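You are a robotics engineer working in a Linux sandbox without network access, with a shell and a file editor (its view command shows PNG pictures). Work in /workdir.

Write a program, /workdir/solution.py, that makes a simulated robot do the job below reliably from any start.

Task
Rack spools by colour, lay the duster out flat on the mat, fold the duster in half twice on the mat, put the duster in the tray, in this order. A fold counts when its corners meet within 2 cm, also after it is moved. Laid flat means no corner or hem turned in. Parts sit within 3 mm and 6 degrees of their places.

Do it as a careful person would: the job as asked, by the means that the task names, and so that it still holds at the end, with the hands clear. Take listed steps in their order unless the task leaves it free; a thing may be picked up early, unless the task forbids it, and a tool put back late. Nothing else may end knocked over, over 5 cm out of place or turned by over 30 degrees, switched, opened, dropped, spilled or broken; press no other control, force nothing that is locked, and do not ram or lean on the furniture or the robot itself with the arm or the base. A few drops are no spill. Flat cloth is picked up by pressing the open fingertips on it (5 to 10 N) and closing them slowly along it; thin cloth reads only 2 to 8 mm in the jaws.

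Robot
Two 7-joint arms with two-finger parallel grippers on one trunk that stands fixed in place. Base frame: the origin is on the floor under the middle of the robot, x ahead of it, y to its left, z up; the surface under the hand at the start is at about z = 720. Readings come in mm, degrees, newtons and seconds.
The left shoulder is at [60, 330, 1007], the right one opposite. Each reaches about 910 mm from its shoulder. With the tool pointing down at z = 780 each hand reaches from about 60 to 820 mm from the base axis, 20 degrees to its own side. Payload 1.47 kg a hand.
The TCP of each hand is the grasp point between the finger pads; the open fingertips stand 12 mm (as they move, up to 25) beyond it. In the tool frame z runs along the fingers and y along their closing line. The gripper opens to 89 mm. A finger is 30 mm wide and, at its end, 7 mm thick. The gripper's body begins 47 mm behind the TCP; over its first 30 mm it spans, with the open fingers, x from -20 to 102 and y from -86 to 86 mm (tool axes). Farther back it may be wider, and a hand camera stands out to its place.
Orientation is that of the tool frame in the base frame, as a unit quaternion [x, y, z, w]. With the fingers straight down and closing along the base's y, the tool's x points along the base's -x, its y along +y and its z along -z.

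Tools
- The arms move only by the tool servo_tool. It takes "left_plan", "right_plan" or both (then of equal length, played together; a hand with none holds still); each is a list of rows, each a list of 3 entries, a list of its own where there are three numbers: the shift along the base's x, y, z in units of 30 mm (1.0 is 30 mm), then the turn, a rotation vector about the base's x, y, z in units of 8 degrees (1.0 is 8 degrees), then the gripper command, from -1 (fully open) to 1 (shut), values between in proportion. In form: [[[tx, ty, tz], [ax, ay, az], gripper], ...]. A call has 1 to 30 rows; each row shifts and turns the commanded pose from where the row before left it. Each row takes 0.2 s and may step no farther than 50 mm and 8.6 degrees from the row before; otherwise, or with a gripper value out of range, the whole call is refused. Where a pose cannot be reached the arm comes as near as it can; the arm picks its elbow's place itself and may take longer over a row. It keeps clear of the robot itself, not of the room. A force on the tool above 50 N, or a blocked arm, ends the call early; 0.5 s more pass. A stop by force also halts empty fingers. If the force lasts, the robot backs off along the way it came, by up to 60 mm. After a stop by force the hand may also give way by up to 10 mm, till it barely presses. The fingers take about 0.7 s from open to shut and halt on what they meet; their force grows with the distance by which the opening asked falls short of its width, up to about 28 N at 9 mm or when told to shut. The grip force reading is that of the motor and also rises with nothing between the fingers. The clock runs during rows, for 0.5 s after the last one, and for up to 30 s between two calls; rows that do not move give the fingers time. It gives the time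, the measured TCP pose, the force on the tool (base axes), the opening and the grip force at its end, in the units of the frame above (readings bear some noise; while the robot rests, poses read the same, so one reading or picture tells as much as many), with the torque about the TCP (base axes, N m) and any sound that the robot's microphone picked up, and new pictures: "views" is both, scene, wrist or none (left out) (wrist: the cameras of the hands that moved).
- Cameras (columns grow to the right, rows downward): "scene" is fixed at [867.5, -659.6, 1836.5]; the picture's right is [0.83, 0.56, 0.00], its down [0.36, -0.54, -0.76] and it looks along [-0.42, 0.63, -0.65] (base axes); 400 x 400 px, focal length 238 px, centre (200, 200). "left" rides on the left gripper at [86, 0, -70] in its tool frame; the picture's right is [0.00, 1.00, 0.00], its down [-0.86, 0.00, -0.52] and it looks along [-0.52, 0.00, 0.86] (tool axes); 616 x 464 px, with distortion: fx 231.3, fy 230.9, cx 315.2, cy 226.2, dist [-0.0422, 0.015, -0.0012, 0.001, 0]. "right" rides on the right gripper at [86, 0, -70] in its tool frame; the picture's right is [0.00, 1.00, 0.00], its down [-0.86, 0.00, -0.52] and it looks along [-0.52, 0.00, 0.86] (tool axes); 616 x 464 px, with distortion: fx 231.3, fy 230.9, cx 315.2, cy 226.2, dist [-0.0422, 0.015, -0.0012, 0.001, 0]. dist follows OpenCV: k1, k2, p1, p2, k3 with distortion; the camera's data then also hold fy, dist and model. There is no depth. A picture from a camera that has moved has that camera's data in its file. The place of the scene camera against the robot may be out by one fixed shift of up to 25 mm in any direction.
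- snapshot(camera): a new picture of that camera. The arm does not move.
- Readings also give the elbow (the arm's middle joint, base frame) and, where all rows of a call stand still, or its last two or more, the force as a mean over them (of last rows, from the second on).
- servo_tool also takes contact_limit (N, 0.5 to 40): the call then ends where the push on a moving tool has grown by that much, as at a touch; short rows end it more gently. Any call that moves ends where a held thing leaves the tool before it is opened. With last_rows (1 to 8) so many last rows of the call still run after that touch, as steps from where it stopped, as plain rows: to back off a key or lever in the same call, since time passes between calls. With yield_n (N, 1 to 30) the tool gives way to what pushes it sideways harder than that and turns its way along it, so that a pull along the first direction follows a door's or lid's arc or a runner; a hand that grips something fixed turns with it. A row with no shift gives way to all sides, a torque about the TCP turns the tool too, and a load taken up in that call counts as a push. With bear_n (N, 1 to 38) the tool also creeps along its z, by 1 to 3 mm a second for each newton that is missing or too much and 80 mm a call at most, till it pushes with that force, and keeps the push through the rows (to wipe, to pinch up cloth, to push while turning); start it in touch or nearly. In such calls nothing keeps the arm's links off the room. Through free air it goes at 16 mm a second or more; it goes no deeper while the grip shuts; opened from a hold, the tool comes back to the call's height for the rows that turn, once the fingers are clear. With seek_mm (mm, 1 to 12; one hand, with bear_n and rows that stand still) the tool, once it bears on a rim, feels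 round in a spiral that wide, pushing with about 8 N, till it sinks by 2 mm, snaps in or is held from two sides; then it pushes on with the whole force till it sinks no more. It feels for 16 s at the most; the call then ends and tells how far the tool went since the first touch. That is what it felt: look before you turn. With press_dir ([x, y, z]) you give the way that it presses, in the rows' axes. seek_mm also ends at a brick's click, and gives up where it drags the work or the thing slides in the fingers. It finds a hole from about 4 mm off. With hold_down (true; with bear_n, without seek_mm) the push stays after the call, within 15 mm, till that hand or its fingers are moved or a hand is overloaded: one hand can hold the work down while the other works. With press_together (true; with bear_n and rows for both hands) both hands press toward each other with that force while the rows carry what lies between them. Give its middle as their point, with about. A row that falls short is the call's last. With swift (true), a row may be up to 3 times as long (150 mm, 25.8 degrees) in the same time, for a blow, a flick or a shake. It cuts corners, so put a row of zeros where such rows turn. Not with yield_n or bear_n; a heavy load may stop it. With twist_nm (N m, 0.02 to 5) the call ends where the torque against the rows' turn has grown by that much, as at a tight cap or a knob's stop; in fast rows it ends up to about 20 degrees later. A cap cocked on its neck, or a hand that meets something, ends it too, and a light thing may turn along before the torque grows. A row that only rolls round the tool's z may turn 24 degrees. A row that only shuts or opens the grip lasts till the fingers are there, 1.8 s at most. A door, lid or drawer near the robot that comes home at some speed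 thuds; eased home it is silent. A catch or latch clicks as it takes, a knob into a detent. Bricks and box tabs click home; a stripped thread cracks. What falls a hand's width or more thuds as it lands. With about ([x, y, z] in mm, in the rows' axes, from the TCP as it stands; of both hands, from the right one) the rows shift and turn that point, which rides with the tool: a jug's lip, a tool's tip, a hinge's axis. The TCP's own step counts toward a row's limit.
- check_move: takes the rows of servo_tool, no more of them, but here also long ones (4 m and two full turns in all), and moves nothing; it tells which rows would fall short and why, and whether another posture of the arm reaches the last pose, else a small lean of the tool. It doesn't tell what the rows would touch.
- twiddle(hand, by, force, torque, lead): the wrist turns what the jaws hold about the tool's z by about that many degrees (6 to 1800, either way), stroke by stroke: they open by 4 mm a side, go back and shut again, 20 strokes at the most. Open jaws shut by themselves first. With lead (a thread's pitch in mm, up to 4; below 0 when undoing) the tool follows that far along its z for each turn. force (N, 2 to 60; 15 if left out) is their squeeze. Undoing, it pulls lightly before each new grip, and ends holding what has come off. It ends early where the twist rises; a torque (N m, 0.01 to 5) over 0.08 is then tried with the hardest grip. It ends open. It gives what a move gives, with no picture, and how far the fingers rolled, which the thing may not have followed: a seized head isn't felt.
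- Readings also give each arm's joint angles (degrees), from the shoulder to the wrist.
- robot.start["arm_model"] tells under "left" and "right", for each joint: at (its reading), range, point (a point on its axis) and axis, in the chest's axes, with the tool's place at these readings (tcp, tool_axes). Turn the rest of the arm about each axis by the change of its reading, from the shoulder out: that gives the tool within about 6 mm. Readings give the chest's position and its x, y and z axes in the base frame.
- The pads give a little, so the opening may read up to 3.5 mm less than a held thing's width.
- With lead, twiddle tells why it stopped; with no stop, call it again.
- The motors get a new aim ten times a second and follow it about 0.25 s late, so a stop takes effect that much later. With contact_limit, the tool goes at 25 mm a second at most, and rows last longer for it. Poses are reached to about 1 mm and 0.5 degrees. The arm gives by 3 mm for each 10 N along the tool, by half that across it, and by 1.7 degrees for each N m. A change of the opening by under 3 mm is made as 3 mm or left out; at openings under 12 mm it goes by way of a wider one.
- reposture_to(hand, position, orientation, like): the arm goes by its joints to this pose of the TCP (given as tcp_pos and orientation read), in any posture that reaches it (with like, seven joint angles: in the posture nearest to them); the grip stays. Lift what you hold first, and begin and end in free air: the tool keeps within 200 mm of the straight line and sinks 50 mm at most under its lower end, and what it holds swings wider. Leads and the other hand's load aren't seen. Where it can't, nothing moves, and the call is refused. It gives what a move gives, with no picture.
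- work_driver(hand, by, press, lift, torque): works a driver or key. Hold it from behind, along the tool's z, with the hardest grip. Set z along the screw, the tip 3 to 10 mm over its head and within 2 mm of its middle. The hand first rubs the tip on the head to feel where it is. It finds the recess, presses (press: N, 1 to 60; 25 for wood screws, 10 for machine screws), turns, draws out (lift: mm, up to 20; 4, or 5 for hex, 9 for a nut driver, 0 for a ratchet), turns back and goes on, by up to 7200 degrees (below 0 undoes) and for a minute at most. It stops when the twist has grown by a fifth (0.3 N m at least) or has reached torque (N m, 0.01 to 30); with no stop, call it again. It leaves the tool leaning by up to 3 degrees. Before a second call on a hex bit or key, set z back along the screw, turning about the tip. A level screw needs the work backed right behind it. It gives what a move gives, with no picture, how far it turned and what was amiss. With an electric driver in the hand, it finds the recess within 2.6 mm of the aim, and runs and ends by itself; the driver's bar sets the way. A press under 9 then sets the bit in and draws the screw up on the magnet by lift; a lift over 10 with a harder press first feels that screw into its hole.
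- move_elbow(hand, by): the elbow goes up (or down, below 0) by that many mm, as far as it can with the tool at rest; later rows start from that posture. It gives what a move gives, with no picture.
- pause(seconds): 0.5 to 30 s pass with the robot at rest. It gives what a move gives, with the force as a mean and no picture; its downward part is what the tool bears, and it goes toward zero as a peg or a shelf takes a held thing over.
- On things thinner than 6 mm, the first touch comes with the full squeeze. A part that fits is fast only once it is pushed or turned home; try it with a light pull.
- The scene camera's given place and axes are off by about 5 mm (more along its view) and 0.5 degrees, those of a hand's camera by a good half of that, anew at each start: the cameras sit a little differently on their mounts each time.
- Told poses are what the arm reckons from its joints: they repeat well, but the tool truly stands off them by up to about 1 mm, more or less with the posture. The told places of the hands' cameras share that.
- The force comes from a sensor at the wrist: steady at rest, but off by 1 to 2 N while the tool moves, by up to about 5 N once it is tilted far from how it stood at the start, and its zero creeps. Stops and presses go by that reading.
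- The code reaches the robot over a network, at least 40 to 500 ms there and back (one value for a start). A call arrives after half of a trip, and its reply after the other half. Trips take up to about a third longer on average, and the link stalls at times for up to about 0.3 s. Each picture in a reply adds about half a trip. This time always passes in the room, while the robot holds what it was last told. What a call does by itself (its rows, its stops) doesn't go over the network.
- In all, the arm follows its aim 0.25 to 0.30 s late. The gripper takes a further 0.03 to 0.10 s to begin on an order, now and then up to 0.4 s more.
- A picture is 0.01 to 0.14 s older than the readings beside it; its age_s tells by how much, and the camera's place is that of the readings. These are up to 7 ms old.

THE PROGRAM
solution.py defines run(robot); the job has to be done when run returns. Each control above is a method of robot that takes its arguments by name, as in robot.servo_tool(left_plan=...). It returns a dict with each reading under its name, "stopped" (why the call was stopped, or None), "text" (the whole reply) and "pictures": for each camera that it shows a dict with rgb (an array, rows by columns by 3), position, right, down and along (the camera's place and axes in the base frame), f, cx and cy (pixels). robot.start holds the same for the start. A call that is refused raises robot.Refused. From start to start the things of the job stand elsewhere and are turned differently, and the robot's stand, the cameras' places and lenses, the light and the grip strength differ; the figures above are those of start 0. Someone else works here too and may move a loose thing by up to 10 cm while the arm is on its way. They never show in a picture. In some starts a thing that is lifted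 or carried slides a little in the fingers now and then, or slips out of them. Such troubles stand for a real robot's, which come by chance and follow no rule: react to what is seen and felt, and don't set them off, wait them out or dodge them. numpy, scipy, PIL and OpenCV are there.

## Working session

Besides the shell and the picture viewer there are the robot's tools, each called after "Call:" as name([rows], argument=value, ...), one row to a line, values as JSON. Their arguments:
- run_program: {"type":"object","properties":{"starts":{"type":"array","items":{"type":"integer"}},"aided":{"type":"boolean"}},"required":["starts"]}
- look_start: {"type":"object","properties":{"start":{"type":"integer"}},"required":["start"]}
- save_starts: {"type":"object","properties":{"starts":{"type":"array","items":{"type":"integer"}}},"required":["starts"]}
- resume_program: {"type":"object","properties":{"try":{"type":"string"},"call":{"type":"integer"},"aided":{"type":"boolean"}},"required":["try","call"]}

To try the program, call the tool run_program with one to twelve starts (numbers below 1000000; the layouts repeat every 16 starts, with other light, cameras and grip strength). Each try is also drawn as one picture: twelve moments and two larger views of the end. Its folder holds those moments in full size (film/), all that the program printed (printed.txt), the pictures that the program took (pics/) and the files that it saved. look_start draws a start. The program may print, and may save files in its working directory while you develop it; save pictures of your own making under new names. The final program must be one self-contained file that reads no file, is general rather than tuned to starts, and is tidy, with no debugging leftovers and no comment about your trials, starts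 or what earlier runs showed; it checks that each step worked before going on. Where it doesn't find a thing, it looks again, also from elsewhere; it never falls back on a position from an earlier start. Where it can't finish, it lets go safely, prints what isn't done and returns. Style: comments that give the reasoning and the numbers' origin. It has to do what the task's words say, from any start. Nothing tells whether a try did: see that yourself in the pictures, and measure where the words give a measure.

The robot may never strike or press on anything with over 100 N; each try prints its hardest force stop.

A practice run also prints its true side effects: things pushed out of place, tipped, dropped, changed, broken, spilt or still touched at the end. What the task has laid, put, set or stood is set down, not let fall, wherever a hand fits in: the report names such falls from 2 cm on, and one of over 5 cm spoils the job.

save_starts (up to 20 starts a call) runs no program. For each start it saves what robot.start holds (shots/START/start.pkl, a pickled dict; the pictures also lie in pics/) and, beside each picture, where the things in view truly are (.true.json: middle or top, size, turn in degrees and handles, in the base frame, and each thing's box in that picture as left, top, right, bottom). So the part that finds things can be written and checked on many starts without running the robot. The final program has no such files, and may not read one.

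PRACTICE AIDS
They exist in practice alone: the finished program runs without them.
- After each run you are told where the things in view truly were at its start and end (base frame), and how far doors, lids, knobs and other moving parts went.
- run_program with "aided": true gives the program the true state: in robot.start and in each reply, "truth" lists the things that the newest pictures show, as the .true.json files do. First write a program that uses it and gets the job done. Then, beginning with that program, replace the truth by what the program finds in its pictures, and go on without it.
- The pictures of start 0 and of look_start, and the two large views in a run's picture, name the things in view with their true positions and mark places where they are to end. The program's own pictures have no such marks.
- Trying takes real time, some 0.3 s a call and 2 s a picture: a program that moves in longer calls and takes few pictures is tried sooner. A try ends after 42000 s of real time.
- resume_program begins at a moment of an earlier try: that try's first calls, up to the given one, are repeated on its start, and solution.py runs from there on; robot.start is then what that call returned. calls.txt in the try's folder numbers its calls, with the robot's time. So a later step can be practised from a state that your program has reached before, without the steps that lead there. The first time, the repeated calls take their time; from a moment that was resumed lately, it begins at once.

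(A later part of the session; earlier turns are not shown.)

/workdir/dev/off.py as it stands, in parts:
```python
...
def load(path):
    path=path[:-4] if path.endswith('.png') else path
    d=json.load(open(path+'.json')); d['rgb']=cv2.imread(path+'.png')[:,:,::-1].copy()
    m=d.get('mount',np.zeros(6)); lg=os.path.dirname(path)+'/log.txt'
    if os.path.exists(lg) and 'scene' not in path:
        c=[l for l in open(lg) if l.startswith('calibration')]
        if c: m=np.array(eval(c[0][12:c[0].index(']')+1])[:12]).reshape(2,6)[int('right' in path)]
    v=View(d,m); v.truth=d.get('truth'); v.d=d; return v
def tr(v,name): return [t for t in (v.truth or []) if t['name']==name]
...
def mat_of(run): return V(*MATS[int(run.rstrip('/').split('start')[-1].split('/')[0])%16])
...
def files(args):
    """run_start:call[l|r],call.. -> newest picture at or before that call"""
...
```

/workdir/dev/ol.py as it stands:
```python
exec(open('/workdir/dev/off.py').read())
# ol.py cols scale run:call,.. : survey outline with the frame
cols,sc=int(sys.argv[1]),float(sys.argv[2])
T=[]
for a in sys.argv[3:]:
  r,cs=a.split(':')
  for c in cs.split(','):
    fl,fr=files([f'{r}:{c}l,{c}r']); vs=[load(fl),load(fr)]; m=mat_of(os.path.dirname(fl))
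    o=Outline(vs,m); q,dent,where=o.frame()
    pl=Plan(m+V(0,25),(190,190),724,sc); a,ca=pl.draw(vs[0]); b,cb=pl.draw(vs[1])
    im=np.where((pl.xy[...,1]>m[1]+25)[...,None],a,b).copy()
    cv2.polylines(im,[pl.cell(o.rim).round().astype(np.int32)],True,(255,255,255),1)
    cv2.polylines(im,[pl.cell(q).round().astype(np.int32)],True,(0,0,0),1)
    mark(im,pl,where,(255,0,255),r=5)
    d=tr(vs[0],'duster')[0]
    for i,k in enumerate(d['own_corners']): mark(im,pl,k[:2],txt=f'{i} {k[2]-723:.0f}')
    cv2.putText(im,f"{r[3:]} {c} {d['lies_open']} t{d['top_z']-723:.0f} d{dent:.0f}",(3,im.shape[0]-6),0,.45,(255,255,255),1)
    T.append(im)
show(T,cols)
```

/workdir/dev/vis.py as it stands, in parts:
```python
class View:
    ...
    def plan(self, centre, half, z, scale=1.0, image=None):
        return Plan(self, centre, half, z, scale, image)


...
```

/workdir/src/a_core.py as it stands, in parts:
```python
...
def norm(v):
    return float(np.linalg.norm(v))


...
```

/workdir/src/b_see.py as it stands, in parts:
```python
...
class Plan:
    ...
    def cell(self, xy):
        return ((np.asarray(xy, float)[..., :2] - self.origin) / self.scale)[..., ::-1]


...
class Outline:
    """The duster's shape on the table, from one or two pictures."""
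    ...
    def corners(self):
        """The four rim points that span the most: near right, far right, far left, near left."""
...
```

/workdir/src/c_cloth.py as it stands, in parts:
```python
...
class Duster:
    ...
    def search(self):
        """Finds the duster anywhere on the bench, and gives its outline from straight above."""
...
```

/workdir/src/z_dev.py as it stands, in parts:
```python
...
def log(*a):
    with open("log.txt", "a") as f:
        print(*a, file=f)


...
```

Call:
run_program(starts=[0,1,2,3,4,5,6,7,8,10,11,14], aided=true)

```text
start 0: the program ran to its end; ended at 426 s after 174 calls; force stops 0; side effects: none; picture: runs/089_start0/film.png
truly, at the start (base frame, mm): spool middle [555.0, -374.0, 746.0], turned -101.0 degrees; spool middle [434.0, -334.0, 746.0], turned -98.0 degrees; spool middle [573.0, -455.0, 746.0], turned 7.0 degrees; spool middle [548.0, -297.0, 746.0], turned 128.0 degrees; spool middle [487.0, -427.0, 746.0], turned 179.0 degrees; spool middle [679.0, -333.0, 746.0], turned 95.0 degrees; duster middle [516.0, 349.0, 737.0], its own corners [[547.0, 467.0, 721.0], [516.0, 372.0, 720.0], [438.0, 277.0, 721.0], [550.0, 338.0, 721.0]], 26% lying open; mat top [600.0, 25.0, 723.0], turned -90.0 degrees; duster tray top [730.0, 350.0, 724.0], turned -90.0 degrees; spool rack middle [605.0, -205.0, 749.0], turned -90.0 degrees
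truly, at the end (base frame, mm): spool middle [555.0, -374.0, 746.0], turned -101.0 degrees; spool middle [434.0, -334.0, 746.0], turned -98.0 degrees; spool middle [573.0, -455.0, 746.0], turned 7.0 degrees; spool middle [548.0, -297.0, 746.0], turned 128.0 degrees; spool middle [487.0, -427.0, 746.0], turned 179.0 degrees; spool middle [679.0, -333.0, 746.0], turned 95.0 degrees; duster middle [587.0, 53.0, 724.0], its own corners [[724.0, 204.0, 724.0], [427.0, 178.0, 724.0], [456.0, -98.0, 724.0], [746.0, -66.0, 727.0]], 100% lying open; mat top [600.0, 25.0, 723.0], turned -90.0 degrees; duster tray top [730.0, 350.0, 724.0], turned -90.0 degrees; spool rack middle [605.0, -205.0, 749.0], turned -90.0 degrees; tray middle [730.0, 350.0, 731.0], turned -90.0 degrees

start 1: the program ran to its end; ended at 461 s after 200 calls; force stops 0; side effects: none; picture: runs/089_start1/film.png
truly, at the start (base frame, mm): spool middle [497.0, -447.0, 746.0], turned 165.0 degrees; spool middle [385.0, -355.0, 746.0], turned -16.0 degrees; spool middle [783.0, -370.0, 746.0], turned -13.0 degrees; spool middle [495.0, -372.0, 746.0], turned -16.0 degrees; spool middle [385.0, -494.0, 746.0], turned 31.0 degrees; spool middle [656.0, -367.0, 746.0], turned 25.0 degrees; duster middle [410.0, 348.0, 737.0], its own corners [[468.0, 441.0, 721.0], [402.0, 365.0, 721.0], [420.0, 306.0, 767.0], [471.0, 401.0, 721.0]], 31% lying open; mat top [550.0, -25.0, 723.0], turned -90.0 degrees; duster tray top [680.0, 300.0, 724.0], turned -90.0 degrees; spool rack middle [555.0, -255.0, 749.0], turned -90.0 degrees; tray middle [680.0, 300.0, 731.0], turned -90.0 degrees
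truly, at the end (base frame, mm): spool middle [497.0, -447.0, 746.0], turned 165.0 degrees; spool middle [385.0, -355.0, 746.0], turned -16.0 degrees; spool middle [783.0, -370.0, 746.0], turned -13.0 degrees; spool middle [495.0, -372.0, 746.0], turned -16.0 degrees; spool middle [385.0, -494.0, 746.0], turned 31.0 degrees; spool middle [656.0, -367.0, 746.0], turned 25.0 degrees; duster middle [546.0, 9.0, 724.0], its own corners [[694.0, 147.0, 730.0], [399.0, 146.0, 734.0], [398.0, -129.0, 727.0], [693.0, -128.0, 726.0]], 100% lying open; mat top [550.0, -25.0, 723.0], turned -90.0 degrees; duster tray top [680.0, 300.0, 724.0], turned -90.0 degrees; spool rack middle [555.0, -255.0, 749.0], turned -90.0 degrees; tray middle [680.0, 300.0, 731.0], turned -90.0 degrees

start 2: the program ran to its end; ended at 743 s after 284 calls; force stops 0; side effects: none; picture: runs/089_start2/film.png
truly, at the start (base frame, mm): spool middle [562.0, -565.0, 746.0], turned 124.0 degrees; spool middle [540.0, -404.0, 746.0], turned 77.0 degrees; spool middle [751.0, -514.0, 746.0], turned 25.0 degrees; spool middle [634.0, -402.0, 746.0], turned 117.0 degrees; spool middle [551.0, -484.0, 746.0], turned 31.0 degrees; spool middle [758.0, -404.0, 746.0], turned -158.0 degrees; duster middle [507.0, 302.0, 739.0], its own corners [[547.0, 394.0, 721.0], [494.0, 308.0, 721.0], [549.0, 285.0, 727.0], [549.0, 359.0, 721.0]], 28% lying open; mat top [650.0, -75.0, 723.0], turned -90.0 degrees; duster tray top [780.0, 250.0, 724.0], turned -90.0 degrees
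truly, at the end (base frame, mm): spool middle [562.0, -565.0, 746.0], turned 124.0 degrees; spool middle [540.0, -404.0, 746.0], turned 77.0 degrees; spool middle [751.0, -514.0, 746.0], turned 25.0 degrees; spool middle [634.0, -402.0, 746.0], turned 117.0 degrees; spool middle [551.0, -484.0, 746.0], turned 31.0 degrees; spool middle [758.0, -404.0, 746.0], turned -158.0 degrees; duster middle [654.0, -59.0, 724.0], its own corners [[521.0, -210.0, 724.0], [812.0, -177.0, 734.0], [788.0, 94.0, 724.0], [500.0, 57.0, 740.0]], 100% lying open; mat top [650.0, -75.0, 723.0], turned -90.0 degrees; duster tray top [780.0, 250.0, 724.0], turned -90.0 degrees; spool rack middle [655.0, -305.0, 749.0], turned -90.0 degrees; tray middle [780.0, 250.0, 731.0], turned -90.0 degrees

start 3: the program ran to its end; ended at 380 s after 174 calls; force stops 0; side effects: none; picture: runs/089_start3/film.png
truly, at the start (base frame, mm): spool middle [563.0, -403.0, 746.0], turned -93.0 degrees; spool middle [347.0, -368.0, 746.0], turned 15.0 degrees; spool middle [748.0, -323.0, 746.0], turned -6.0 degrees; spool middle [472.0, -347.0, 746.0], turned -165.0 degrees; spool middle [420.0, -489.0, 746.0], turned -128.0 degrees; spool middle [665.0, -339.0, 746.0], turned 116.0 degrees; duster middle [406.0, 361.0, 737.0], its own corners [[440.0, 469.0, 721.0], [406.0, 383.0, 720.0], [395.0, 326.0, 755.0], [460.0, 416.0, 721.0]], 24% lying open; mat top [500.0, -25.0, 723.0], turned -90.0 degrees; duster tray top [630.0, 300.0, 724.0], turned -90.0 degrees; tray middle [630.0, 300.0, 731.0], turned -90.0 degrees; blue shorts middle [504.0, -798.0, 740.0], its own corners (two of the hem, then the upper outer ends) [[566.0, -874.0, 751.0], [466.0, -805.0, 721.0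], [569.0, -786.0, 722.0], [542.0, -893.0, 730.0]], the middle of its top edge [614.0, -854.0, 723.0], 25% lying open
truly, at the end (base frame, mm): spool middle [563.0, -403.0, 746.0], turned -93.0 degrees; spool middle [347.0, -368.0, 746.0], turned 15.0 degrees; spool middle [748.0, -323.0, 746.0], turned -6.0 degrees; spool middle [472.0, -347.0, 746.0], turned -165.0 degrees; spool middle [420.0, -489.0, 746.0], turned -128.0 degrees; spool middle [665.0, -339.0, 746.0], turned 116.0 degrees; duster middle [499.0, 7.0, 724.0], its own corners [[648.0, 140.0, 729.0], [352.0, 151.0, 724.0], [348.0, -126.0, 728.0], [639.0, -129.0, 737.0]], 100% lying open; mat top [500.0, -25.0, 723.0], turned -90.0 degrees; duster tray top [630.0, 300.0, 724.0], turned -90.0 degrees; spool rack middle [505.0, -255.0, 749.0], turned -90.0 degrees; tray middle [630.0, 300.0, 731.0], turned -90.0 degrees

start 4: the program ran to its end; ended at 463 s after 188 calls; force stops 0; side effects: none; picture: runs/089_start4/film.png
truly, at the start (base frame, mm): spool middle [510.0, -461.0, 746.0], turned 159.0 degrees; spool middle [386.0, -313.0, 746.0], turned -1.0 degrees; spool middle [672.0, -303.0, 746.0], turned -86.0 degrees; spool middle [484.0, -289.0, 746.0], turned 120.0 degrees; spool middle [366.0, -381.0, 746.0], turned 179.0 degrees; spool middle [589.0, -316.0, 746.0], turned 19.0 degrees; duster middle [408.0, 374.0, 735.0], its own corners [[455.0, 475.0, 721.0], [380.0, 384.0, 721.0], [398.0, 354.0, 762.0], [457.0, 437.0, 721.0]], 29% lying open; mat top [500.0, 25.0, 723.0], turned -90.0 degrees; duster tray top [630.0, 350.0, 724.0], turned -90.0 degrees; spool rack middle [505.0, -205.0, 749.0], turned -90.0 degrees; tray middle [630.0, 350.0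, 731.0], turned -90.0 degrees
truly, at the end (base frame, mm): spool middle [510.0, -461.0, 746.0], turned 159.0 degrees; spool middle [386.0, -313.0, 746.0], turned -1.0 degrees; spool middle [672.0, -303.0, 746.0], turned -86.0 degrees; spool middle [484.0, -289.0, 746.0], turned 120.0 degrees; spool middle [366.0, -381.0, 746.0], turned 179.0 degrees; spool middle [589.0, -316.0, 746.0], turned 19.0 degrees; duster middle [496.0, 63.0, 724.0], its own corners [[631.0, 201.0, 738.0], [340.0, 193.0, 725.0], [365.0, -81.0, 724.0], [608.0, -29.0, 724.0]], 94% lying open; mat top [500.0, 25.0, 723.0], turned -90.0 degrees; duster tray top [630.0, 350.0, 724.0], turned -90.0 degrees; spool rack middle [505.0, -205.0, 749.0], turned -90.0 degrees; tray middle [630.0, 350.0, 731.0], turned -90.0 degrees

start 5: the program ran to its end; ended at 412 s after 175 calls; force stops 0; side effects: none; picture: runs/089_start5/film.png
truly, at the start (base frame, mm): spool middle [522.0, -315.0, 746.0], turned -111.0 degrees; spool middle [424.0, -279.0, 746.0], turned -122.0 degrees; spool middle [685.0, -358.0, 746.0], turned -49.0 degrees; spool middle [543.0, -240.0, 746.0], turned 153.0 degrees; spool middle [435.0, -370.0, 746.0], turned -135.0 degrees; spool middle [701.0, -268.0, 746.0], turned 61.0 degrees; duster middle [481.0, 428.0, 734.0], its own corners [[506.0, 545.0, 721.0], [475.0, 458.0, 720.0], [448.0, 404.0, 741.0], [557.0, 490.0, 721.0]], 31% lying open; mat top [600.0, 75.0, 723.0], turned -90.0 degrees; duster tray top [730.0, 400.0, 724.0], turned -90.0 degrees; spool rack middle [605.0, -155.0, 749.0], turned -90.0 degrees
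truly, at the end (base frame, mm): spool middle [522.0, -315.0, 746.0], turned -111.0 degrees; spool middle [424.0, -279.0, 746.0], turned -122.0 degrees; spool middle [685.0, -358.0, 746.0], turned -49.0 degrees; spool middle [543.0, -240.0, 746.0], turned 153.0 degrees; spool middle [435.0, -370.0, 746.0], turned -135.0 degrees; spool middle [701.0, -268.0, 746.0], turned 61.0 degrees; duster middle [611.0, 92.0, 724.0], its own corners [[744.0, 244.0, 728.0], [752.0, -49.0, 731.0], [479.0, -61.0, 724.0], [467.0, 236.0, 724.0]], 100% lying open; mat top [600.0, 75.0, 723.0], turned -90.0 degrees; duster tray top [730.0, 400.0, 724.0], turned -90.0 degrees; spool rack middle [605.0, -155.0, 749.0], turned -90.0 degrees; tray middle [730.0, 400.0, 731.0], turned -90.0 degrees

start 6: the program ran to its end; ended at 461 s after 206 calls; force stops 0; side effects: none; picture: runs/089_start6/film.png
truly, at the start (base frame, mm): spool middle [538.0, -297.0, 746.0], turned 76.0 degrees; spool middle [386.0, -131.0, 746.0], turned 117.0 degrees; spool middle [701.0, -138.0, 746.0], turned -4.0 degrees; spool middle [538.0, -93.0, 746.0], turned -4.0 degrees; spool middle [434.0, -238.0, 746.0], turned 172.0 degrees; spool middle [615.0, -104.0, 746.0], turned -5.0 degrees; duster middle [411.0, 517.0, 736.0], its own corners [[448.0, 635.0, 721.0], [405.0, 545.0, 721.0], [372.0, 500.0, 722.0], [468.0, 520.0, 721.0]], 27% lying open; mat top [550.0, 225.0, 723.0], turned -90.0 degrees; duster tray top [680.0, 550.0, 724.0], turned -90.0 degrees; spool rack middle [555.0, -5.0, 749.0], turned -90.0 degrees; tray middle [680.0, 550.0, 731.0], turned -90.0 degrees
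truly, at the end (base frame, mm): spool middle [538.0, -297.0, 746.0], turned 76.0 degrees; spool middle [386.0, -131.0, 746.0], turned 117.0 degrees; spool middle [701.0, -138.0, 746.0], turned -4.0 degrees; spool middle [538.0, -93.0, 746.0], turned -4.0 degrees; spool middle [434.0, -238.0, 746.0], turned 172.0 degrees; spool middle [615.0, -104.0, 746.0], turned -5.0 degrees; duster middle [565.0, 229.0, 724.0], its own corners [[694.0, 376.0, 734.0], [406.0, 350.0, 734.0], [433.0, 79.0, 724.0], [713.0, 115.0, 734.0]], 98% lying open; mat top [550.0, 225.0, 723.0], turned -90.0 degrees; duster tray top [680.0, 550.0, 724.0], turned -90.0 degrees; spool rack middle [555.0, -5.0, 749.0], turned -90.0 degrees; tray middle [680.0, 550.0, 731.0], turned -90.0 degrees

start 7: the program ran to its end; ended at 440 s after 200 calls; force stops 0; side effects: none; picture: runs/089_start7/film.png
truly, at the start (base frame, mm): spool middle [483.0, -452.0, 746.0], turned 108.0 degrees; spool middle [353.0, -293.0, 746.0], turned 57.0 degrees; spool middle [713.0, -294.0, 746.0], turned 6.0 degrees; spool middle [509.0, -341.0, 746.0], turned 80.0 degrees; spool middle [339.0, -384.0, 746.0], turned -34.0 degrees; spool middle [633.0, -335.0, 746.0], turned -97.0 degrees; duster middle [392.0, 336.0, 736.0], its own corners [[381.0, 451.0, 721.0], [368.0, 342.0, 721.0], [392.0, 291.0, 771.0], [406.0, 389.0, 721.0]], 31% lying open; mat top [500.0, 25.0, 723.0], turned -90.0 degrees; duster tray top [630.0, 350.0, 724.0], turned -90.0 degrees; spool rack middle [505.0, -205.0, 749.0], turned -90.0 degrees; tray middle [630.0, 350.0, 731.0], turned -90.0 degrees
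truly, at the end (base frame, mm): spool middle [483.0, -452.0, 746.0], turned 108.0 degrees; spool middle [353.0, -293.0, 746.0], turned 57.0 degrees; spool middle [713.0, -294.0, 746.0], turned 6.0 degrees; spool middle [509.0, -341.0, 746.0], turned 80.0 degrees; spool middle [339.0, -384.0, 746.0], turned -34.0 degrees; spool middle [633.0, -335.0, 746.0], turned -97.0 degrees; duster middle [496.0, 59.0, 724.0], its own corners [[649.0, 192.0, 730.0], [352.0, 202.0, 724.0], [341.0, -73.0, 724.0], [634.0, -84.0, 731.0]], 100% lying open; mat top [500.0, 25.0, 723.0], turned -90.0 degrees; duster tray top [630.0, 350.0, 724.0], turned -90.0 degrees; spool rack middle [505.0, -205.0, 749.0], turned -90.0 degrees; tray middle [630.0, 350.0, 731.0], turned -90.0 degrees

start 8: the program ran to its end; ended at 385 s after 175 calls; force stops 0; side effects: none; picture: runs/089_start8/film.png
truly, at the start (base frame, mm): spool middle [644.0, -417.0, 746.0], turned -157.0 degrees; spool middle [454.0, -283.0, 746.0], turned 86.0 degrees; spool middle [756.0, -411.0, 746.0], turned -52.0 degrees; spool middle [586.0, -322.0, 746.0], turned -12.0 degrees; spool middle [454.0, -362.0, 746.0], turned -89.0 degrees; spool middle [745.0, -305.0, 746.0], turned 12.0 degrees; duster middle [458.0, 367.0, 737.0], its own corners [[512.0, 455.0, 721.0], [474.0, 385.0, 721.0], [469.0, 346.0, 742.0], [512.0, 395.0, 721.0]], 29% lying open; mat top [600.0, 25.0, 723.0], turned -90.0 degrees; duster tray top [730.0, 350.0, 724.0], turned -90.0 degrees; spool rack middle [605.0, -205.0, 749.0], turned -90.0 degrees; tray middle [730.0, 350.0, 731.0], turned -90.0 degrees
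truly, at the end (base frame, mm): spool middle [644.0, -417.0, 746.0], turned -157.0 degrees; spool middle [454.0, -283.0, 746.0], turned 86.0 degrees; spool middle [756.0, -411.0, 746.0], turned -52.0 degrees; spool middle [586.0, -322.0, 746.0], turned -12.0 degrees; spool middle [454.0, -362.0, 746.0], turned -89.0 degrees; spool middle [745.0, -305.0, 746.0], turned 12.0 degrees; duster middle [621.0, 5.0, 725.0], its own corners [[781.0, 117.0, 727.0], [504.0, 134.0, 724.0], [455.0, -93.0, 724.0], [718.0, -81.0, 724.0]], 92% lying open; mat top [600.0, 25.0, 723.0], turned -90.0 degrees; duster tray top [730.0, 350.0, 724.0], turned -90.0 degrees; spool rack middle [605.0, -205.0, 749.0], turned -90.0 degrees; tray middle [730.0, 350.0, 731.0], turned -90.0 degrees

start 10: the program ran to its end; ended at 461 s after 198 calls; force stops 0; side effects: none; picture: runs/089_start10/film.png
truly, at the start (base frame, mm): spool middle [609.0, -655.0, 746.0], turned 136.0 degrees; spool middle [555.0, -522.0, 746.0], turned 24.0 degrees; spool middle [749.0, -522.0, 746.0], turned -54.0 degrees; spool middle [621.0, -441.0, 746.0], turned -47.0 degrees; spool middle [431.0, -492.0, 746.0], turned 68.0 degrees; spool middle [746.0, -436.0, 746.0], turned -6.0 degrees; duster middle [477.0, 170.0, 737.0], its own corners [[490.0, 282.0, 721.0], [451.0, 180.0, 721.0], [462.0, 145.0, 766.0], [538.0, 214.0, 721.0]], 27% lying open; mat top [600.0, -125.0, 723.0], turned -90.0 degrees; duster tray top [730.0, 200.0, 724.0], turned -90.0 degrees; spool rack middle [605.0, -355.0, 749.0], turned -90.0 degrees; tray middle [730.0, 200.0, 731.0], turned -90.0 degrees
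truly, at the end (base frame, mm): spool middle [609.0, -655.0, 746.0], turned 136.0 degrees; spool middle [555.0, -522.0, 746.0], turned 24.0 degrees; spool middle [749.0, -522.0, 746.0], turned -54.0 degrees; spool middle [621.0, -441.0, 746.0], turned -47.0 degrees; spool middle [431.0, -492.0, 746.0], turned 68.0 degrees; spool middle [746.0, -436.0, 746.0], turned -6.0 degrees; duster middle [587.0, -105.0, 726.0], its own corners [[737.0, 27.0, 736.0], [450.0, 31.0, 724.0], [438.0, -246.0, 724.0], [647.0, -175.0, 724.0]], 90% lying open; mat top [600.0, -125.0, 723.0], turned -90.0 degrees; duster tray top [730.0, 200.0, 724.0], turned -90.0 degrees; spool rack middle [605.0, -355.0, 749.0], turned -90.0 degrees; tray middle [730.0, 200.0, 731.0], turned -90.0 degrees

start 11: the program ran to its end; ended at 521 s after 197 calls; force stops 0; side effects: none; picture: runs/089_start11/film.png
truly, at the start (base frame, mm): spool middle [610.0, -389.0, 746.0], turned -89.0 degrees; spool middle [414.0, -291.0, 746.0], turned -18.0 degrees; spool middle [787.0, -328.0, 746.0], turned 146.0 degrees; spool middle [569.0, -296.0, 746.0], turned -144.0 degrees; spool middle [489.0, -465.0, 746.0], turned -87.0 degrees; spool middle [681.0, -312.0, 746.0], turned 56.0 degrees; duster middle [410.0, 350.0, 736.0], its own corners [[454.0, 450.0, 721.0], [416.0, 365.0, 721.0], [423.0, 323.0, 723.0], [474.0, 393.0, 722.0]], 30% lying open; mat top [550.0, 25.0, 723.0], turned -90.0 degrees; duster tray top [680.0, 350.0, 724.0], turned -90.0 degrees; blue shorts middle [554.0, -748.0, 740.0], its own corners (two of the hem, then the upper outer ends) [[616.0, -824.0, 751.0], [516.0, -755.0, 721.0], [619.0, -736.0, 722.0], [592.0, -843.0, 730.0]], the middle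 of its top edge [664.0, -804.0, 723.0], 25% lying open; tray middle [680.0, 350.0, 731.0], turned -90.0 degrees
truly, at the end (base frame, mm): spool middle [610.0, -389.0, 746.0], turned -89.0 degrees; spool middle [414.0, -291.0, 746.0], turned -18.0 degrees; spool middle [787.0, -328.0, 746.0], turned 146.0 degrees; spool middle [569.0, -296.0, 746.0], turned -144.0 degrees; spool middle [489.0, -465.0, 746.0], turned -87.0 degrees; spool middle [681.0, -312.0, 746.0], turned 56.0 degrees; duster middle [546.0, 56.0, 724.0], its own corners [[694.0, 192.0, 732.0], [398.0, 197.0, 724.0], [398.0, -81.0, 724.0], [692.0, -81.0, 724.0]], 100% lying open; mat top [550.0, 25.0, 723.0], turned -90.0 degrees; duster tray top [680.0, 350.0, 724.0], turned -90.0 degrees; spool rack middle [555.0, -205.0, 749.0], turned -90.0 degrees; tray middle [680.0, 350.0, 731.0], turned -90.0 degrees

start 14: the program ran to its end; ended at 447 s after 183 calls; force stops 0; side effects: none; picture: runs/089_start14/film.png
truly, at the start (base frame, mm): spool middle [627.0, -548.0, 746.0], turned 79.0 degrees; spool middle [446.0, -415.0, 746.0], turned 162.0 degrees; spool middle [702.0, -487.0, 746.0], turned 165.0 degrees; spool middle [541.0, -431.0, 746.0], turned -19.0 degrees; spool middle [522.0, -529.0, 746.0], turned -68.0 degrees; spool middle [669.0, -396.0, 746.0], turned 56.0 degrees; duster middle [467.0, 296.0, 738.0], its own corners [[511.0, 394.0, 721.0], [449.0, 295.0, 721.0], [495.0, 272.0, 721.0], [494.0, 350.0, 722.0]], 27% lying open; mat top [600.0, -75.0, 723.0], turned -90.0 degrees; duster tray top [730.0, 250.0, 724.0], turned -90.0 degrees; spool rack middle [605.0, -305.0, 749.0], turned -90.0 degrees
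truly, at the end (base frame, mm): spool middle [627.0, -548.0, 746.0], turned 79.0 degrees; spool middle [446.0, -415.0, 746.0], turned 162.0 degrees; spool middle [702.0, -487.0, 746.0], turned 165.0 degrees; spool middle [541.0, -431.0, 746.0], turned -19.0 degrees; spool middle [522.0, -529.0, 746.0], turned -68.0 degrees; spool middle [669.0, -396.0, 746.0], turned 56.0 degrees; duster middle [600.0, -43.0, 724.0], its own corners [[749.0, 87.0, 730.0], [455.0, 99.0, 733.0], [456.0, -178.0, 724.0], [708.0, -144.0, 724.0]], 95% lying open; mat top [600.0, -75.0, 723.0], turned -90.0 degrees; duster tray top [730.0, 250.0, 724.0], turned -90.0 degrees; spool rack middle [605.0, -305.0, 749.0], turned -90.0 degrees; tray middle [730.0, 250.0, 731.0], turned -90.0 degrees
```

```bash
cd /workdir; python3 dev/sm.py 089 | cut -c1-300
```

```text
== 0:
  @10 .26 * T0 g2.1 len351 g10.5 span383 tri@42 adv54 g2.8 @69=.9/f60 p13 @76=1.0/f6 p02 @83=1.0/f4 p12 @90=1.0/f2 FLAT
  @96 1.0 * T20 * relay g2.1 g2.4 @121=.89/f65 p13 @128=1.0/f4 FLAT
  @134 1.0 * T0 * relay g2.4 g2.4 @160=.87/f51 p13 @167=.93/f25 p13 @174=1.0/f4 FLAT
== 1:
  @10 .31 * T20 g2.0 len367 !33 stopped in row 2 (right hand): the held thing left the t g2.0 span393 tri@44 adv54 g2.3 @72=.9/f59 p13 @79=1.0/f2 FLAT
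  @85 1.0 * T0 * relay g2.3 g2.3 @110=.88/f59 p13 @117=1.0/f2 FLAT
  @123 1.0 * T20 * relay g2.0 g2.3 @148=.89/f45 p13 @155=1.0/f2 FLAT
  @161 1.0 * T0 * relay g2.3 g2.3 @186=.9/f54 p13 @193=.9/f52 p13 @200=1.0/f2 FLAT
== 2:
  @9 .28 * T20 g2.9 len356 !32 stopped in row 2 (right hand): the held thing left the t g10.2 span359 len373 g2.9 !60 stopped in row 29 (left hand): the held thing left the t X(stopped in row 29 (left hand): h)
  @71 .43 * T0 g2.9 len363 g3.2 span397 tri@104 adv41 adv65 g3.5 @139=.79/f41 p13 @146=.8/f40 p02 @153=.84/f58 p13 @160=.86/f38 X(duster does not come flat)
  @168 .86 * T20 g2.9 len321 g3.2 span359 len373 g2.9 len356 !216 stopped in row 2 (right hand): the held thing left the g2.6 span379 tri@227 adv46 adv68 g2.9 @261=.8/f60 p13 @268=1.0/f8 p02 @275=1.0/f7 p13 @282=1.0/f7 X(duster does not come flat)
== 3:
  @10 .24 * T0 g2.0 len378 g2.5 span395 tri@43 adv63 g2.0 @71=.86/f49 p13 @78=.86/f48 p13 @85=.92/f50 p13 @92=.88/f22 p02 @99=.92/f16 p13 @106=.96/f11 p02 @113=.97/f12 p13 @120=.99/f4 X(duster does not come flat)
  @128 .99 * T20 * relay g2.5 g2.0 @153=.89/f58 p13 @160=1.0/f6 p02 @167=1.0/f5 p13 @174=1.0/f4 FLAT
== 4:
  @10 .29 * T0 g2.0 len367 g9.2 span399 tri@42 adv52 g2.0 @69=.84/f63 p13 @76=1.0/f2 FLAT
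  @83 1.0 * T20 * relay g1.5 g2.4 g2.4 @113=.85/f80 p13 @120=.91/f47 p02 @127=.93/f41 p13 @134=1.0/f4 FLAT
  @140 1.0 * T0 * relay g2.0 g2.4 @165=.9/f56 p13 @172=.96/f46 p13 @179=.97/f45 p13 @186=.94/f49 X(duster does not come flat)
== 5:
  @9 .31 * T0 g2.0 len344 g2.5 span384 tri@41 adv38 adv68 g2.5 @75=.68/f54 p13 @82=.96/f10 p02 @89=.98/f11 p13 @96=.98/f10 X(duster does not come flat)
  @104 .98 * T20 * relay g2.0 g2.5 @130=.85/f32 p13 @137=1.0/f3 FLAT
  @143 1.0 * T0 * relay g2.0 g2.5 @168=.86/f42 p13 @175=1.0/f3 FLAT
== 6:
  @9 .27 * T20 g2.0 len373 g2.0 span401 tri@41 adv49 adv60 g2.0 @75=.8/f54 p13 @82=.99/f8 p02 @89=1.0/f8 p13 @96=.98/f8 X(duster does not come flat)
  @104 .98 * T0 * relay g2.4 g2.8 @129=.86/f74 p13 @136=.99/f10 p02 @143=.99/f10 p13 @150=.98/f9 X(duster does not come flat)
  @158 .98 * T20 * relay g2.0 g2.4 @183=.83/f65 p13 @190=.99/f9 p02 ~195 R 11 7 ~196 R 7 7 @197=1.0/f8 p13 @204=.98/f8 X(duster does not come flat)
== 7:
  @9 .31 * T0 g2.0 len373 !33 stopped in row 3 (right hand): the held thing left the t g2.0 span398 tri@44 adv62 g2.0 @72=.87/f51 p13 @79=.98/f9 p02 @86=.98/f8 p13 @93=.98/f9 X(duster does not come flat)
  @101 .98 * T20 * relay g2.0 g2.0 @126=.84/f51 p13 @133=1.0/f3 FLAT
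  @139 1.0 * T0 * relay g2.0 g2.3 @165=.9/f68 p13 @172=.96/f36 p02 @179=.97/f32 p13 @186=1.0/f13 p02 @193=1.0/f12 p13 @200=1.0/f5 FLAT
== 8:
  @10 .29 * T0 g1.7 len353 g2.5 span394 tri@42 adv64 g2.0 @70=.84/f50 p13 @77=.86/f45 p02 @84=.9/f39 p13 @91=.95/f19 p02 @98=.98/f19 p13 @105=1.0/f13 p02 @112=.99/f12 p13 @119=1.0/f12 X(duster does not come flat)
  @127 1.0 * T20 * relay g2.0 g3.6 @152=.87/f91 p13 @159=.93/f34 p13 @166=.92/f32 p03 @173=.92/f47 X(duster does not come flat)
== 10:
  @9 .27 * T0 g2.0 len346 g10.8 span386 tri@41 adv21 adv66 g2.4 @76=.86/f52 p13 @83=1.0/f2 FLAT
  @89 1.0 * T20 * relay g2.8 g2.0 @114=.86/f55 p13 @121=.93/f44 p02 @128=.93/f48 p13 @135=.95/f51 X(duster does not come flat)
  @143 .95 * T0 * relay g5.6 ~151 R 13 7 ~152 R 7 7 ~153 R 7 7 g1.6 ~162 L 29 6 ~162 R 29 6 ~163 R 5 5 ~166 L 30 6 ~167 R 7 5 ~168 L 6 6 ~168 R 6 6 @168=.79/f66 p13 @175=.87/f34 p02 @182=.87/f62 p13 @189=.91/f25 p02 @196=.9/f53 X(duster does not come flat)
== 11:
  @9 .3 * T20 g2.0 len319 g2.0 span400 tri@41 adv63 g2.0 @69=.89/f60 p13 @76=1.0/f3 FLAT
  @82 1.0 * T0 * relay g2.3 g2.9 @107=.89/f63 p13 @114=1.0/f2 FLAT
  @120 1.0 * T20 * relay g2.0 g2.9 @145=.9/f66 p13 @152=.97/f13 p13 @159=1.0/f2 FLAT
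  @165 1.0 * T0 * relay g2.0 g2.0 @190=.9/f61 p13 @197=1.0/f4 FLAT
== 14:
  @10 .27 * T0 g2.0 len320 g2.0 span399 tri@42 adv64 g2.0 @70=.87/f49 p13 @77=1.0/f2 FLAT
  @83 1.0 * T20 * relay g2.4 g2.0 @108=.92/f36 p13 @115=.98/f6 p02 @122=1.0/f5 p13 @129=1.0/f3 FLAT
  @135 1.0 * T0 * relay g2.0 g2.0 @160=.93/f52 p13 @167=.94/f46 p02 @174=.95/f46 p13 @181=.95/f40 X(duster does not come flat)
```

```bash
cd /workdir && python3 dev/ol.py 6 1.5 089s3:71,78,120 089s4:165,172 089s8:70,152,119 089s10:114,121 089s14:160,167 089s5:96 089s6:96,150,204 089s7:93 089s2:282 089s0:69,121 089s1:186,193 089s11:69 089s7:165
```

```text
(no output)
```

View /workdir/dev/v/a.png

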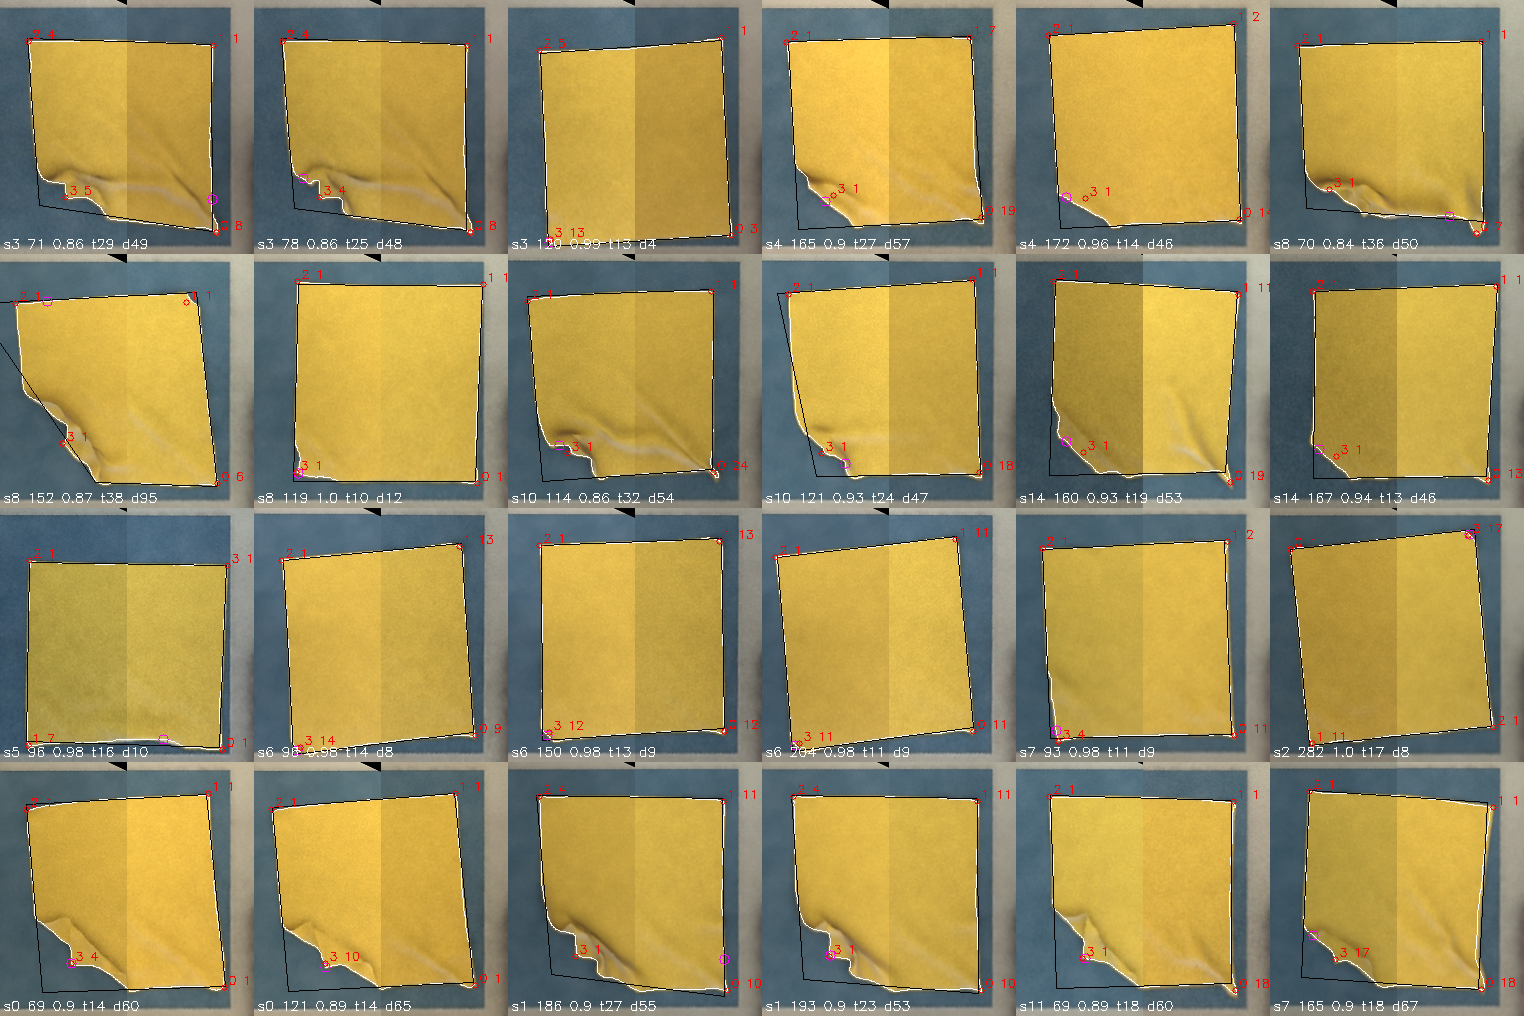

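```bash
cd /workdir && cat > /tmp/z.py <<'P'
import glob,re,numpy as np,sys
for d in sorted(glob.glob(f'runs/{sys.argv[1]}_start*'),key=lambda d:int(d.split('start')[-1])):
    out=''
    for l in open(d+'/log.txt'):
        m=re.match(r'\[(\d+) t=\d+\] (.*)',l)
        if not m: continue
        n,t=m.groups()
        if t.startswith(('LOOK','found')) and '[[' in t and float(re.search(r"open ([0-9.]+)",t).group(1))>.75:
            c=np.array(eval(t[t.index('[['):])); c=c[np.argsort(np.arctan2(*(c-c.mean(0))[:,[1,0]].T))]
            out+=(' |F' if t.startswith('found') else ' ')+','.join(str(z-723) for z in c[:,2])
        if t.startswith('pair'): out+=' p'+''.join(re.findall(r'\d',t))
    print(d.split('start')[-1],out)
P
python3 /tmp/z.py 089 | cut -c1-330; grep -E "drag|pair" runs/089_start6/log.txt | sed -n 3,10p | cut -c1-200
```

```text
0  1,4,1,1 p13 1,3,1,1 p02 1,3,1,1 p12 1,3,1,1 |F1,3,1,1 1,10,1,1 p13 1,3,1,1 |F1,3,1,1 1,3,1,1 p13 1,3,1,1 p13 1,4,1,1
1  3,9,6,11 p13 2,5,6,11 |F2,5,6,11 1,2,6,11 p13 1,5,6,10 |F1,5,6,10 3,1,6,11 p13 5,4,6,11 |F5,4,6,11 4,1,10,11 p13 4,1,10,11 p13 4,3,7,11
2  11,10,2,9 p13 9,4,2,9 p02 3,13,1,9 p13 7,6,1,9 |F7,6,1,9 1,9,1,19 p13 1,11,1,18 p02 1,11,1,18 p13 1,11,1,17
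3  4,5,8,1 p13 4,4,8,1 p13 4,5,6,1 p13 5,23,9,1 p02 2,23,3,1 p13 5,9,3,1 p02 3,8,4,1 p13 5,13,3,1 |F5,13,3,1 6,7,5,1 p13 6,14,6,1 p02 5,14,6,1 p13 5,14,6,1
4  1,1,14,3 p13 1,2,8,1 |F1,2,8,1 1,20,18,3 p13 1,1,22,1 p02 1,1,7,1 p13 1,2,5,1 |F1,2,5,1 1,1,19,7 p13 1,1,14,2 p13 1,1,14,2 p13 1,1,15,2
5  p13 5,7,1,1 p02 1,7,1,1 p13 1,7,1,1 |F1,7,1,1 1,3,6,1 p13 1,9,5,1 |F1,9,5,1 1,4,6,1 p13 1,8,5,1
6  1,14,16,13 p13 1,13,9,13 p02 1,13,7,13 p13 1,14,9,13 |F1,14,9,13 1,13,21,15 p13 1,12,15,13 p02 1,12,8,13 p13 1,12,12,13 |F1,12,12,13 1,12,18,12 p13 1,10,11,11 p02 1,11,8,11 p13 1,11,11,11
7  1,6,19,2 p13 1,4,18,2 p02 1,4,11,2 p13 1,4,11,2 |F1,4,11,2 1,2,16,1 p13 1,4,10,1 |F1,4,10,1 1,17,18,1 p13 1,1,11,1 p02 1,1,7,1 p13 1,4,7,1 p02 1,4,7,1 p13 1,8,7,1
8  1,1,7,1 p13 1,1,19,1 p02 1,1,1,1 p13 1,1,1,1 p02 1,1,1,1 p13 1,3,1,1 p02 1,2,1,1 p13 1,1,1,1 |F1,1,1,1 1,1,6,1 p13 1,1,5,1 p13 1,1,6,1 p03 1,1,4,1
10  1,1,18,1 p13 1,1,8,1 |F1,1,8,1 1,1,24,1 p13 1,1,18,1 p02 1,1,16,1 p13 1,1,14,1 |F1,1,14,1 1,1,23,1 p13 4,1,22,1 p02 1,1,16,1 p13 1,6,17,1 p02 1,1,13,1
11  1,1,18,1 p13 1,1,9,1 |F1,1,9,1 1,3,6,1 p13 1,5,8,1 |F1,5,8,1 1,6,7,1 p13 1,1,8,1 p13 1,1,8,1 |F1,1,8,1 1,2,11,1 p13 1,1,9,1
14  1,3,9,12 p13 1,4,7,9 |F1,4,7,9 1,1,9,10 p13 1,2,6,10 p02 1,2,6,10 p13 1,2,6,10 |F1,2,6,10 1,1,19,11 p13 1,1,13,10 p02 1,1,6,10 p13 1,1,7,10
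[53 t=136] drag | r [520, 301, 752] y0 l13,18 F[-0.6, -0.6, 1.5] g0.0
[75 t=188] pair (1, 3)
[80 t=199] drag | r [701, 125, 753] y-143 l19,14 F[-2.3, 0.2, 2.5] g0.0 | l [399, 371, 749] y64 l-0,-0 F[1.2, -0.8, 3.3] g0.0
[82 t=204] pair (0, 2)
[87 t=211] drag | r [431, 108, 749] y-37 l0,0 F[1.2, 1.4, 2.3] g0.0 | l [696, 391, 749] y136 l-0,-0 F[-1.5, -1.8, 3.0] g0.0
[89 t=215] pair (1, 3)
[94 t=223] drag | r [706, 122, 753] y-149 l20,14 F[-2.3, 1.1, 2.3] g0.0 | l [412, 373, 749] y50 l0,-0 F[0.6, -1.1, 3.1] g0.0
[129 t=303] pair (1, 3)
```

```bash
cd /workdir && cat > /tmp/tp.py <<'P'
exec(open('/workdir/dev/off.py').read())
import re
from multiprocessing import Pool
jobs=[]
for run in sys.argv[1:]:
  for d in sorted(glob.glob(f'runs/{run}_start*')):
    for l in open(d+'/log.txt'):
        m=re.match(r'\[(\d+) t=\d+\] LOOK smooth [01].* open ([\d.]+)',l)
        if m and 0.7<float(m.group(2))<0.99: jobs.append((d,int(m.group(1))))
def f(j):
    d,c=j; r=os.path.basename(d).replace('_start','s')
    vs=[load(x) for x in files([f'{r}:{c}l,{c}r'])]; m=mat_of(d)
    o=Outline(vs,m); t=tr(vs[0],'duster')[0]; C=np.array(t['own_corners'])
    col,row=o.plan.cell(o.rim).round().astype(int).T
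    F={}
    for rad in (8,12,16):
        k=cv2.getStructuringElement(cv2.MORPH_ELLIPSE,(2*rad+1,)*2).astype(np.float32)
        F[rad]=cv2.filter2D(o.mask.astype(np.float32),-1,k/k.sum())[row,col]*360
    return dict(r=r,c=c,rim=o.rim,F=F,C=C,centre=o.centre,old=o.corners(),box=cv2.boxPoints(cv2.minAreaRect(o.rim.astype(np.float32))))
pickle.dump(Pool(2).map(f,jobs),open('/tmp/tp.pkl','wb'))
P
time python3 /tmp/tp.py 086 088 089; cat > /tmp/tq.py <<'P'
import pickle,numpy as np,itertools
D=pickle.load(open('/tmp/tp.pkl','rb'))
def ev(fn,show=False):
    E=[]
    for d in D:
        for b in d['box']:
            c=d['C'][np.argmin(np.linalg.norm(d['C'][:,:2]-b,axis=1))][:2]
            if np.linalg.norm(d['rim']-c,axis=1).min()>7: continue
            e=np.linalg.norm(fn(d,b)-c); E.append(e)
            if show and e>12: print(d['r'],d['c'],(b-d['centre']).round(),round(e))
    E=np.array(E); return len(E),int((E>12).sum()),round(float(np.median(E)),1)
print('old',ev(lambda d,b:d['old'][np.argmin(np.linalg.norm(d['old']-b,axis=1))]))
def mk(rad,a,bb):
    def fn(d,b):
        u=(b-d['box'].mean(0)); u/=np.linalg.norm(u); v=np.array([-u[1],u[0]]); p=d['rim']-b
        return d['rim'][np.argmin(d['F'][rad]+a*abs(p@v)-bb*(p@u))]
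    return fn
for rad,a,bb in itertools.product((8,12,16),(0.3,0.7,1.2,2),(0.5,1,2)): print(rad,a,bb,ev(mk(rad,a,bb)))
ev(mk(12,1.2,1),True)
P
python3 /tmp/tq.py
```

```text
old (537, 33, 3.2)
8 0.3 0.5 (537, 24, 3.2)
8 0.3 1 (537, 23, 3.2)
8 0.3 2 (537, 23, 3.2)
8 0.7 0.5 (537, 21, 3.2)
8 0.7 1 (537, 20, 3.2)
8 0.7 2 (537, 20, 3.2)
8 1.2 0.5 (537, 20, 3.2)
8 1.2 1 (537, 20, 3.2)
8 1.2 2 (537, 20, 3.2)
8 2 0.5 (537, 20, 3.2)
8 2 1 (537, 21, 3.2)
8 2 2 (537, 19, 3.2)
12 0.3 0.5 (537, 24, 3.2)
12 0.3 1 (537, 23, 3.2)
12 0.3 2 (537, 24, 3.2)
12 0.7 0.5 (537, 21, 3.2)
12 0.7 1 (537, 22, 3.2)
12 0.7 2 (537, 21, 3.2)
12 1.2 0.5 (537, 20, 3.2)
12 1.2 1 (537, 20, 3.2)
12 1.2 2 (537, 20, 3.2)
12 2 0.5 (537, 20, 3.2)
12 2 1 (537, 20, 3.2)
12 2 2 (537, 19, 3.2)
16 0.3 0.5 (537, 24, 3.2)
16 0.3 1 (537, 23, 3.2)
16 0.3 2 (537, 23, 3.2)
16 0.7 0.5 (537, 21, 3.2)
16 0.7 1 (537, 21, 3.2)
16 0.7 2 (537, 22, 3.2)
16 1.2 0.5 (537, 19, 3.2)
16 1.2 1 (537, 19, 3.2)
16 1.2 2 (537, 19, 3.2)
16 2 0.5 (537, 19, 3.2)
16 2 1 (537, 18, 3.2)
16 2 2 (537, 19, 3.2)
086s1 75 [-148.  137.] 19
086s4 104 [ 148. -148.] 26
086s4 194 [145. 138.] 20
088s11 103 [158. 129.] 12
088s11 110 [157. 129.] 12
088s11 169 [-148.  136.] 17
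088s4 140 [ 138. -154.] 28
088s4 147 [ 148. -142.] 16
088s7 68 [-151. -134.] 16
088s7 75 [-155.  137.] 14
088s7 75 [-154. -136.] 17
088s8 184 [ 162. -138.] 16
089s10 114 [ 156. -140.] 29
089s10 168 [-118. -151.] 17
089s4 113 [ 155. -150.] 14
089s6 75 [-139.  120.] 14
089s6 129 [ 161. -137.] 15
089s6 183 [ 175. -127.] 13
089s8 70 [ 166. -140.] 28
089s8 77 [ 155. -138.] 17
real	0m16.638s
user	0m28.536s
sys	0m3.758s
```

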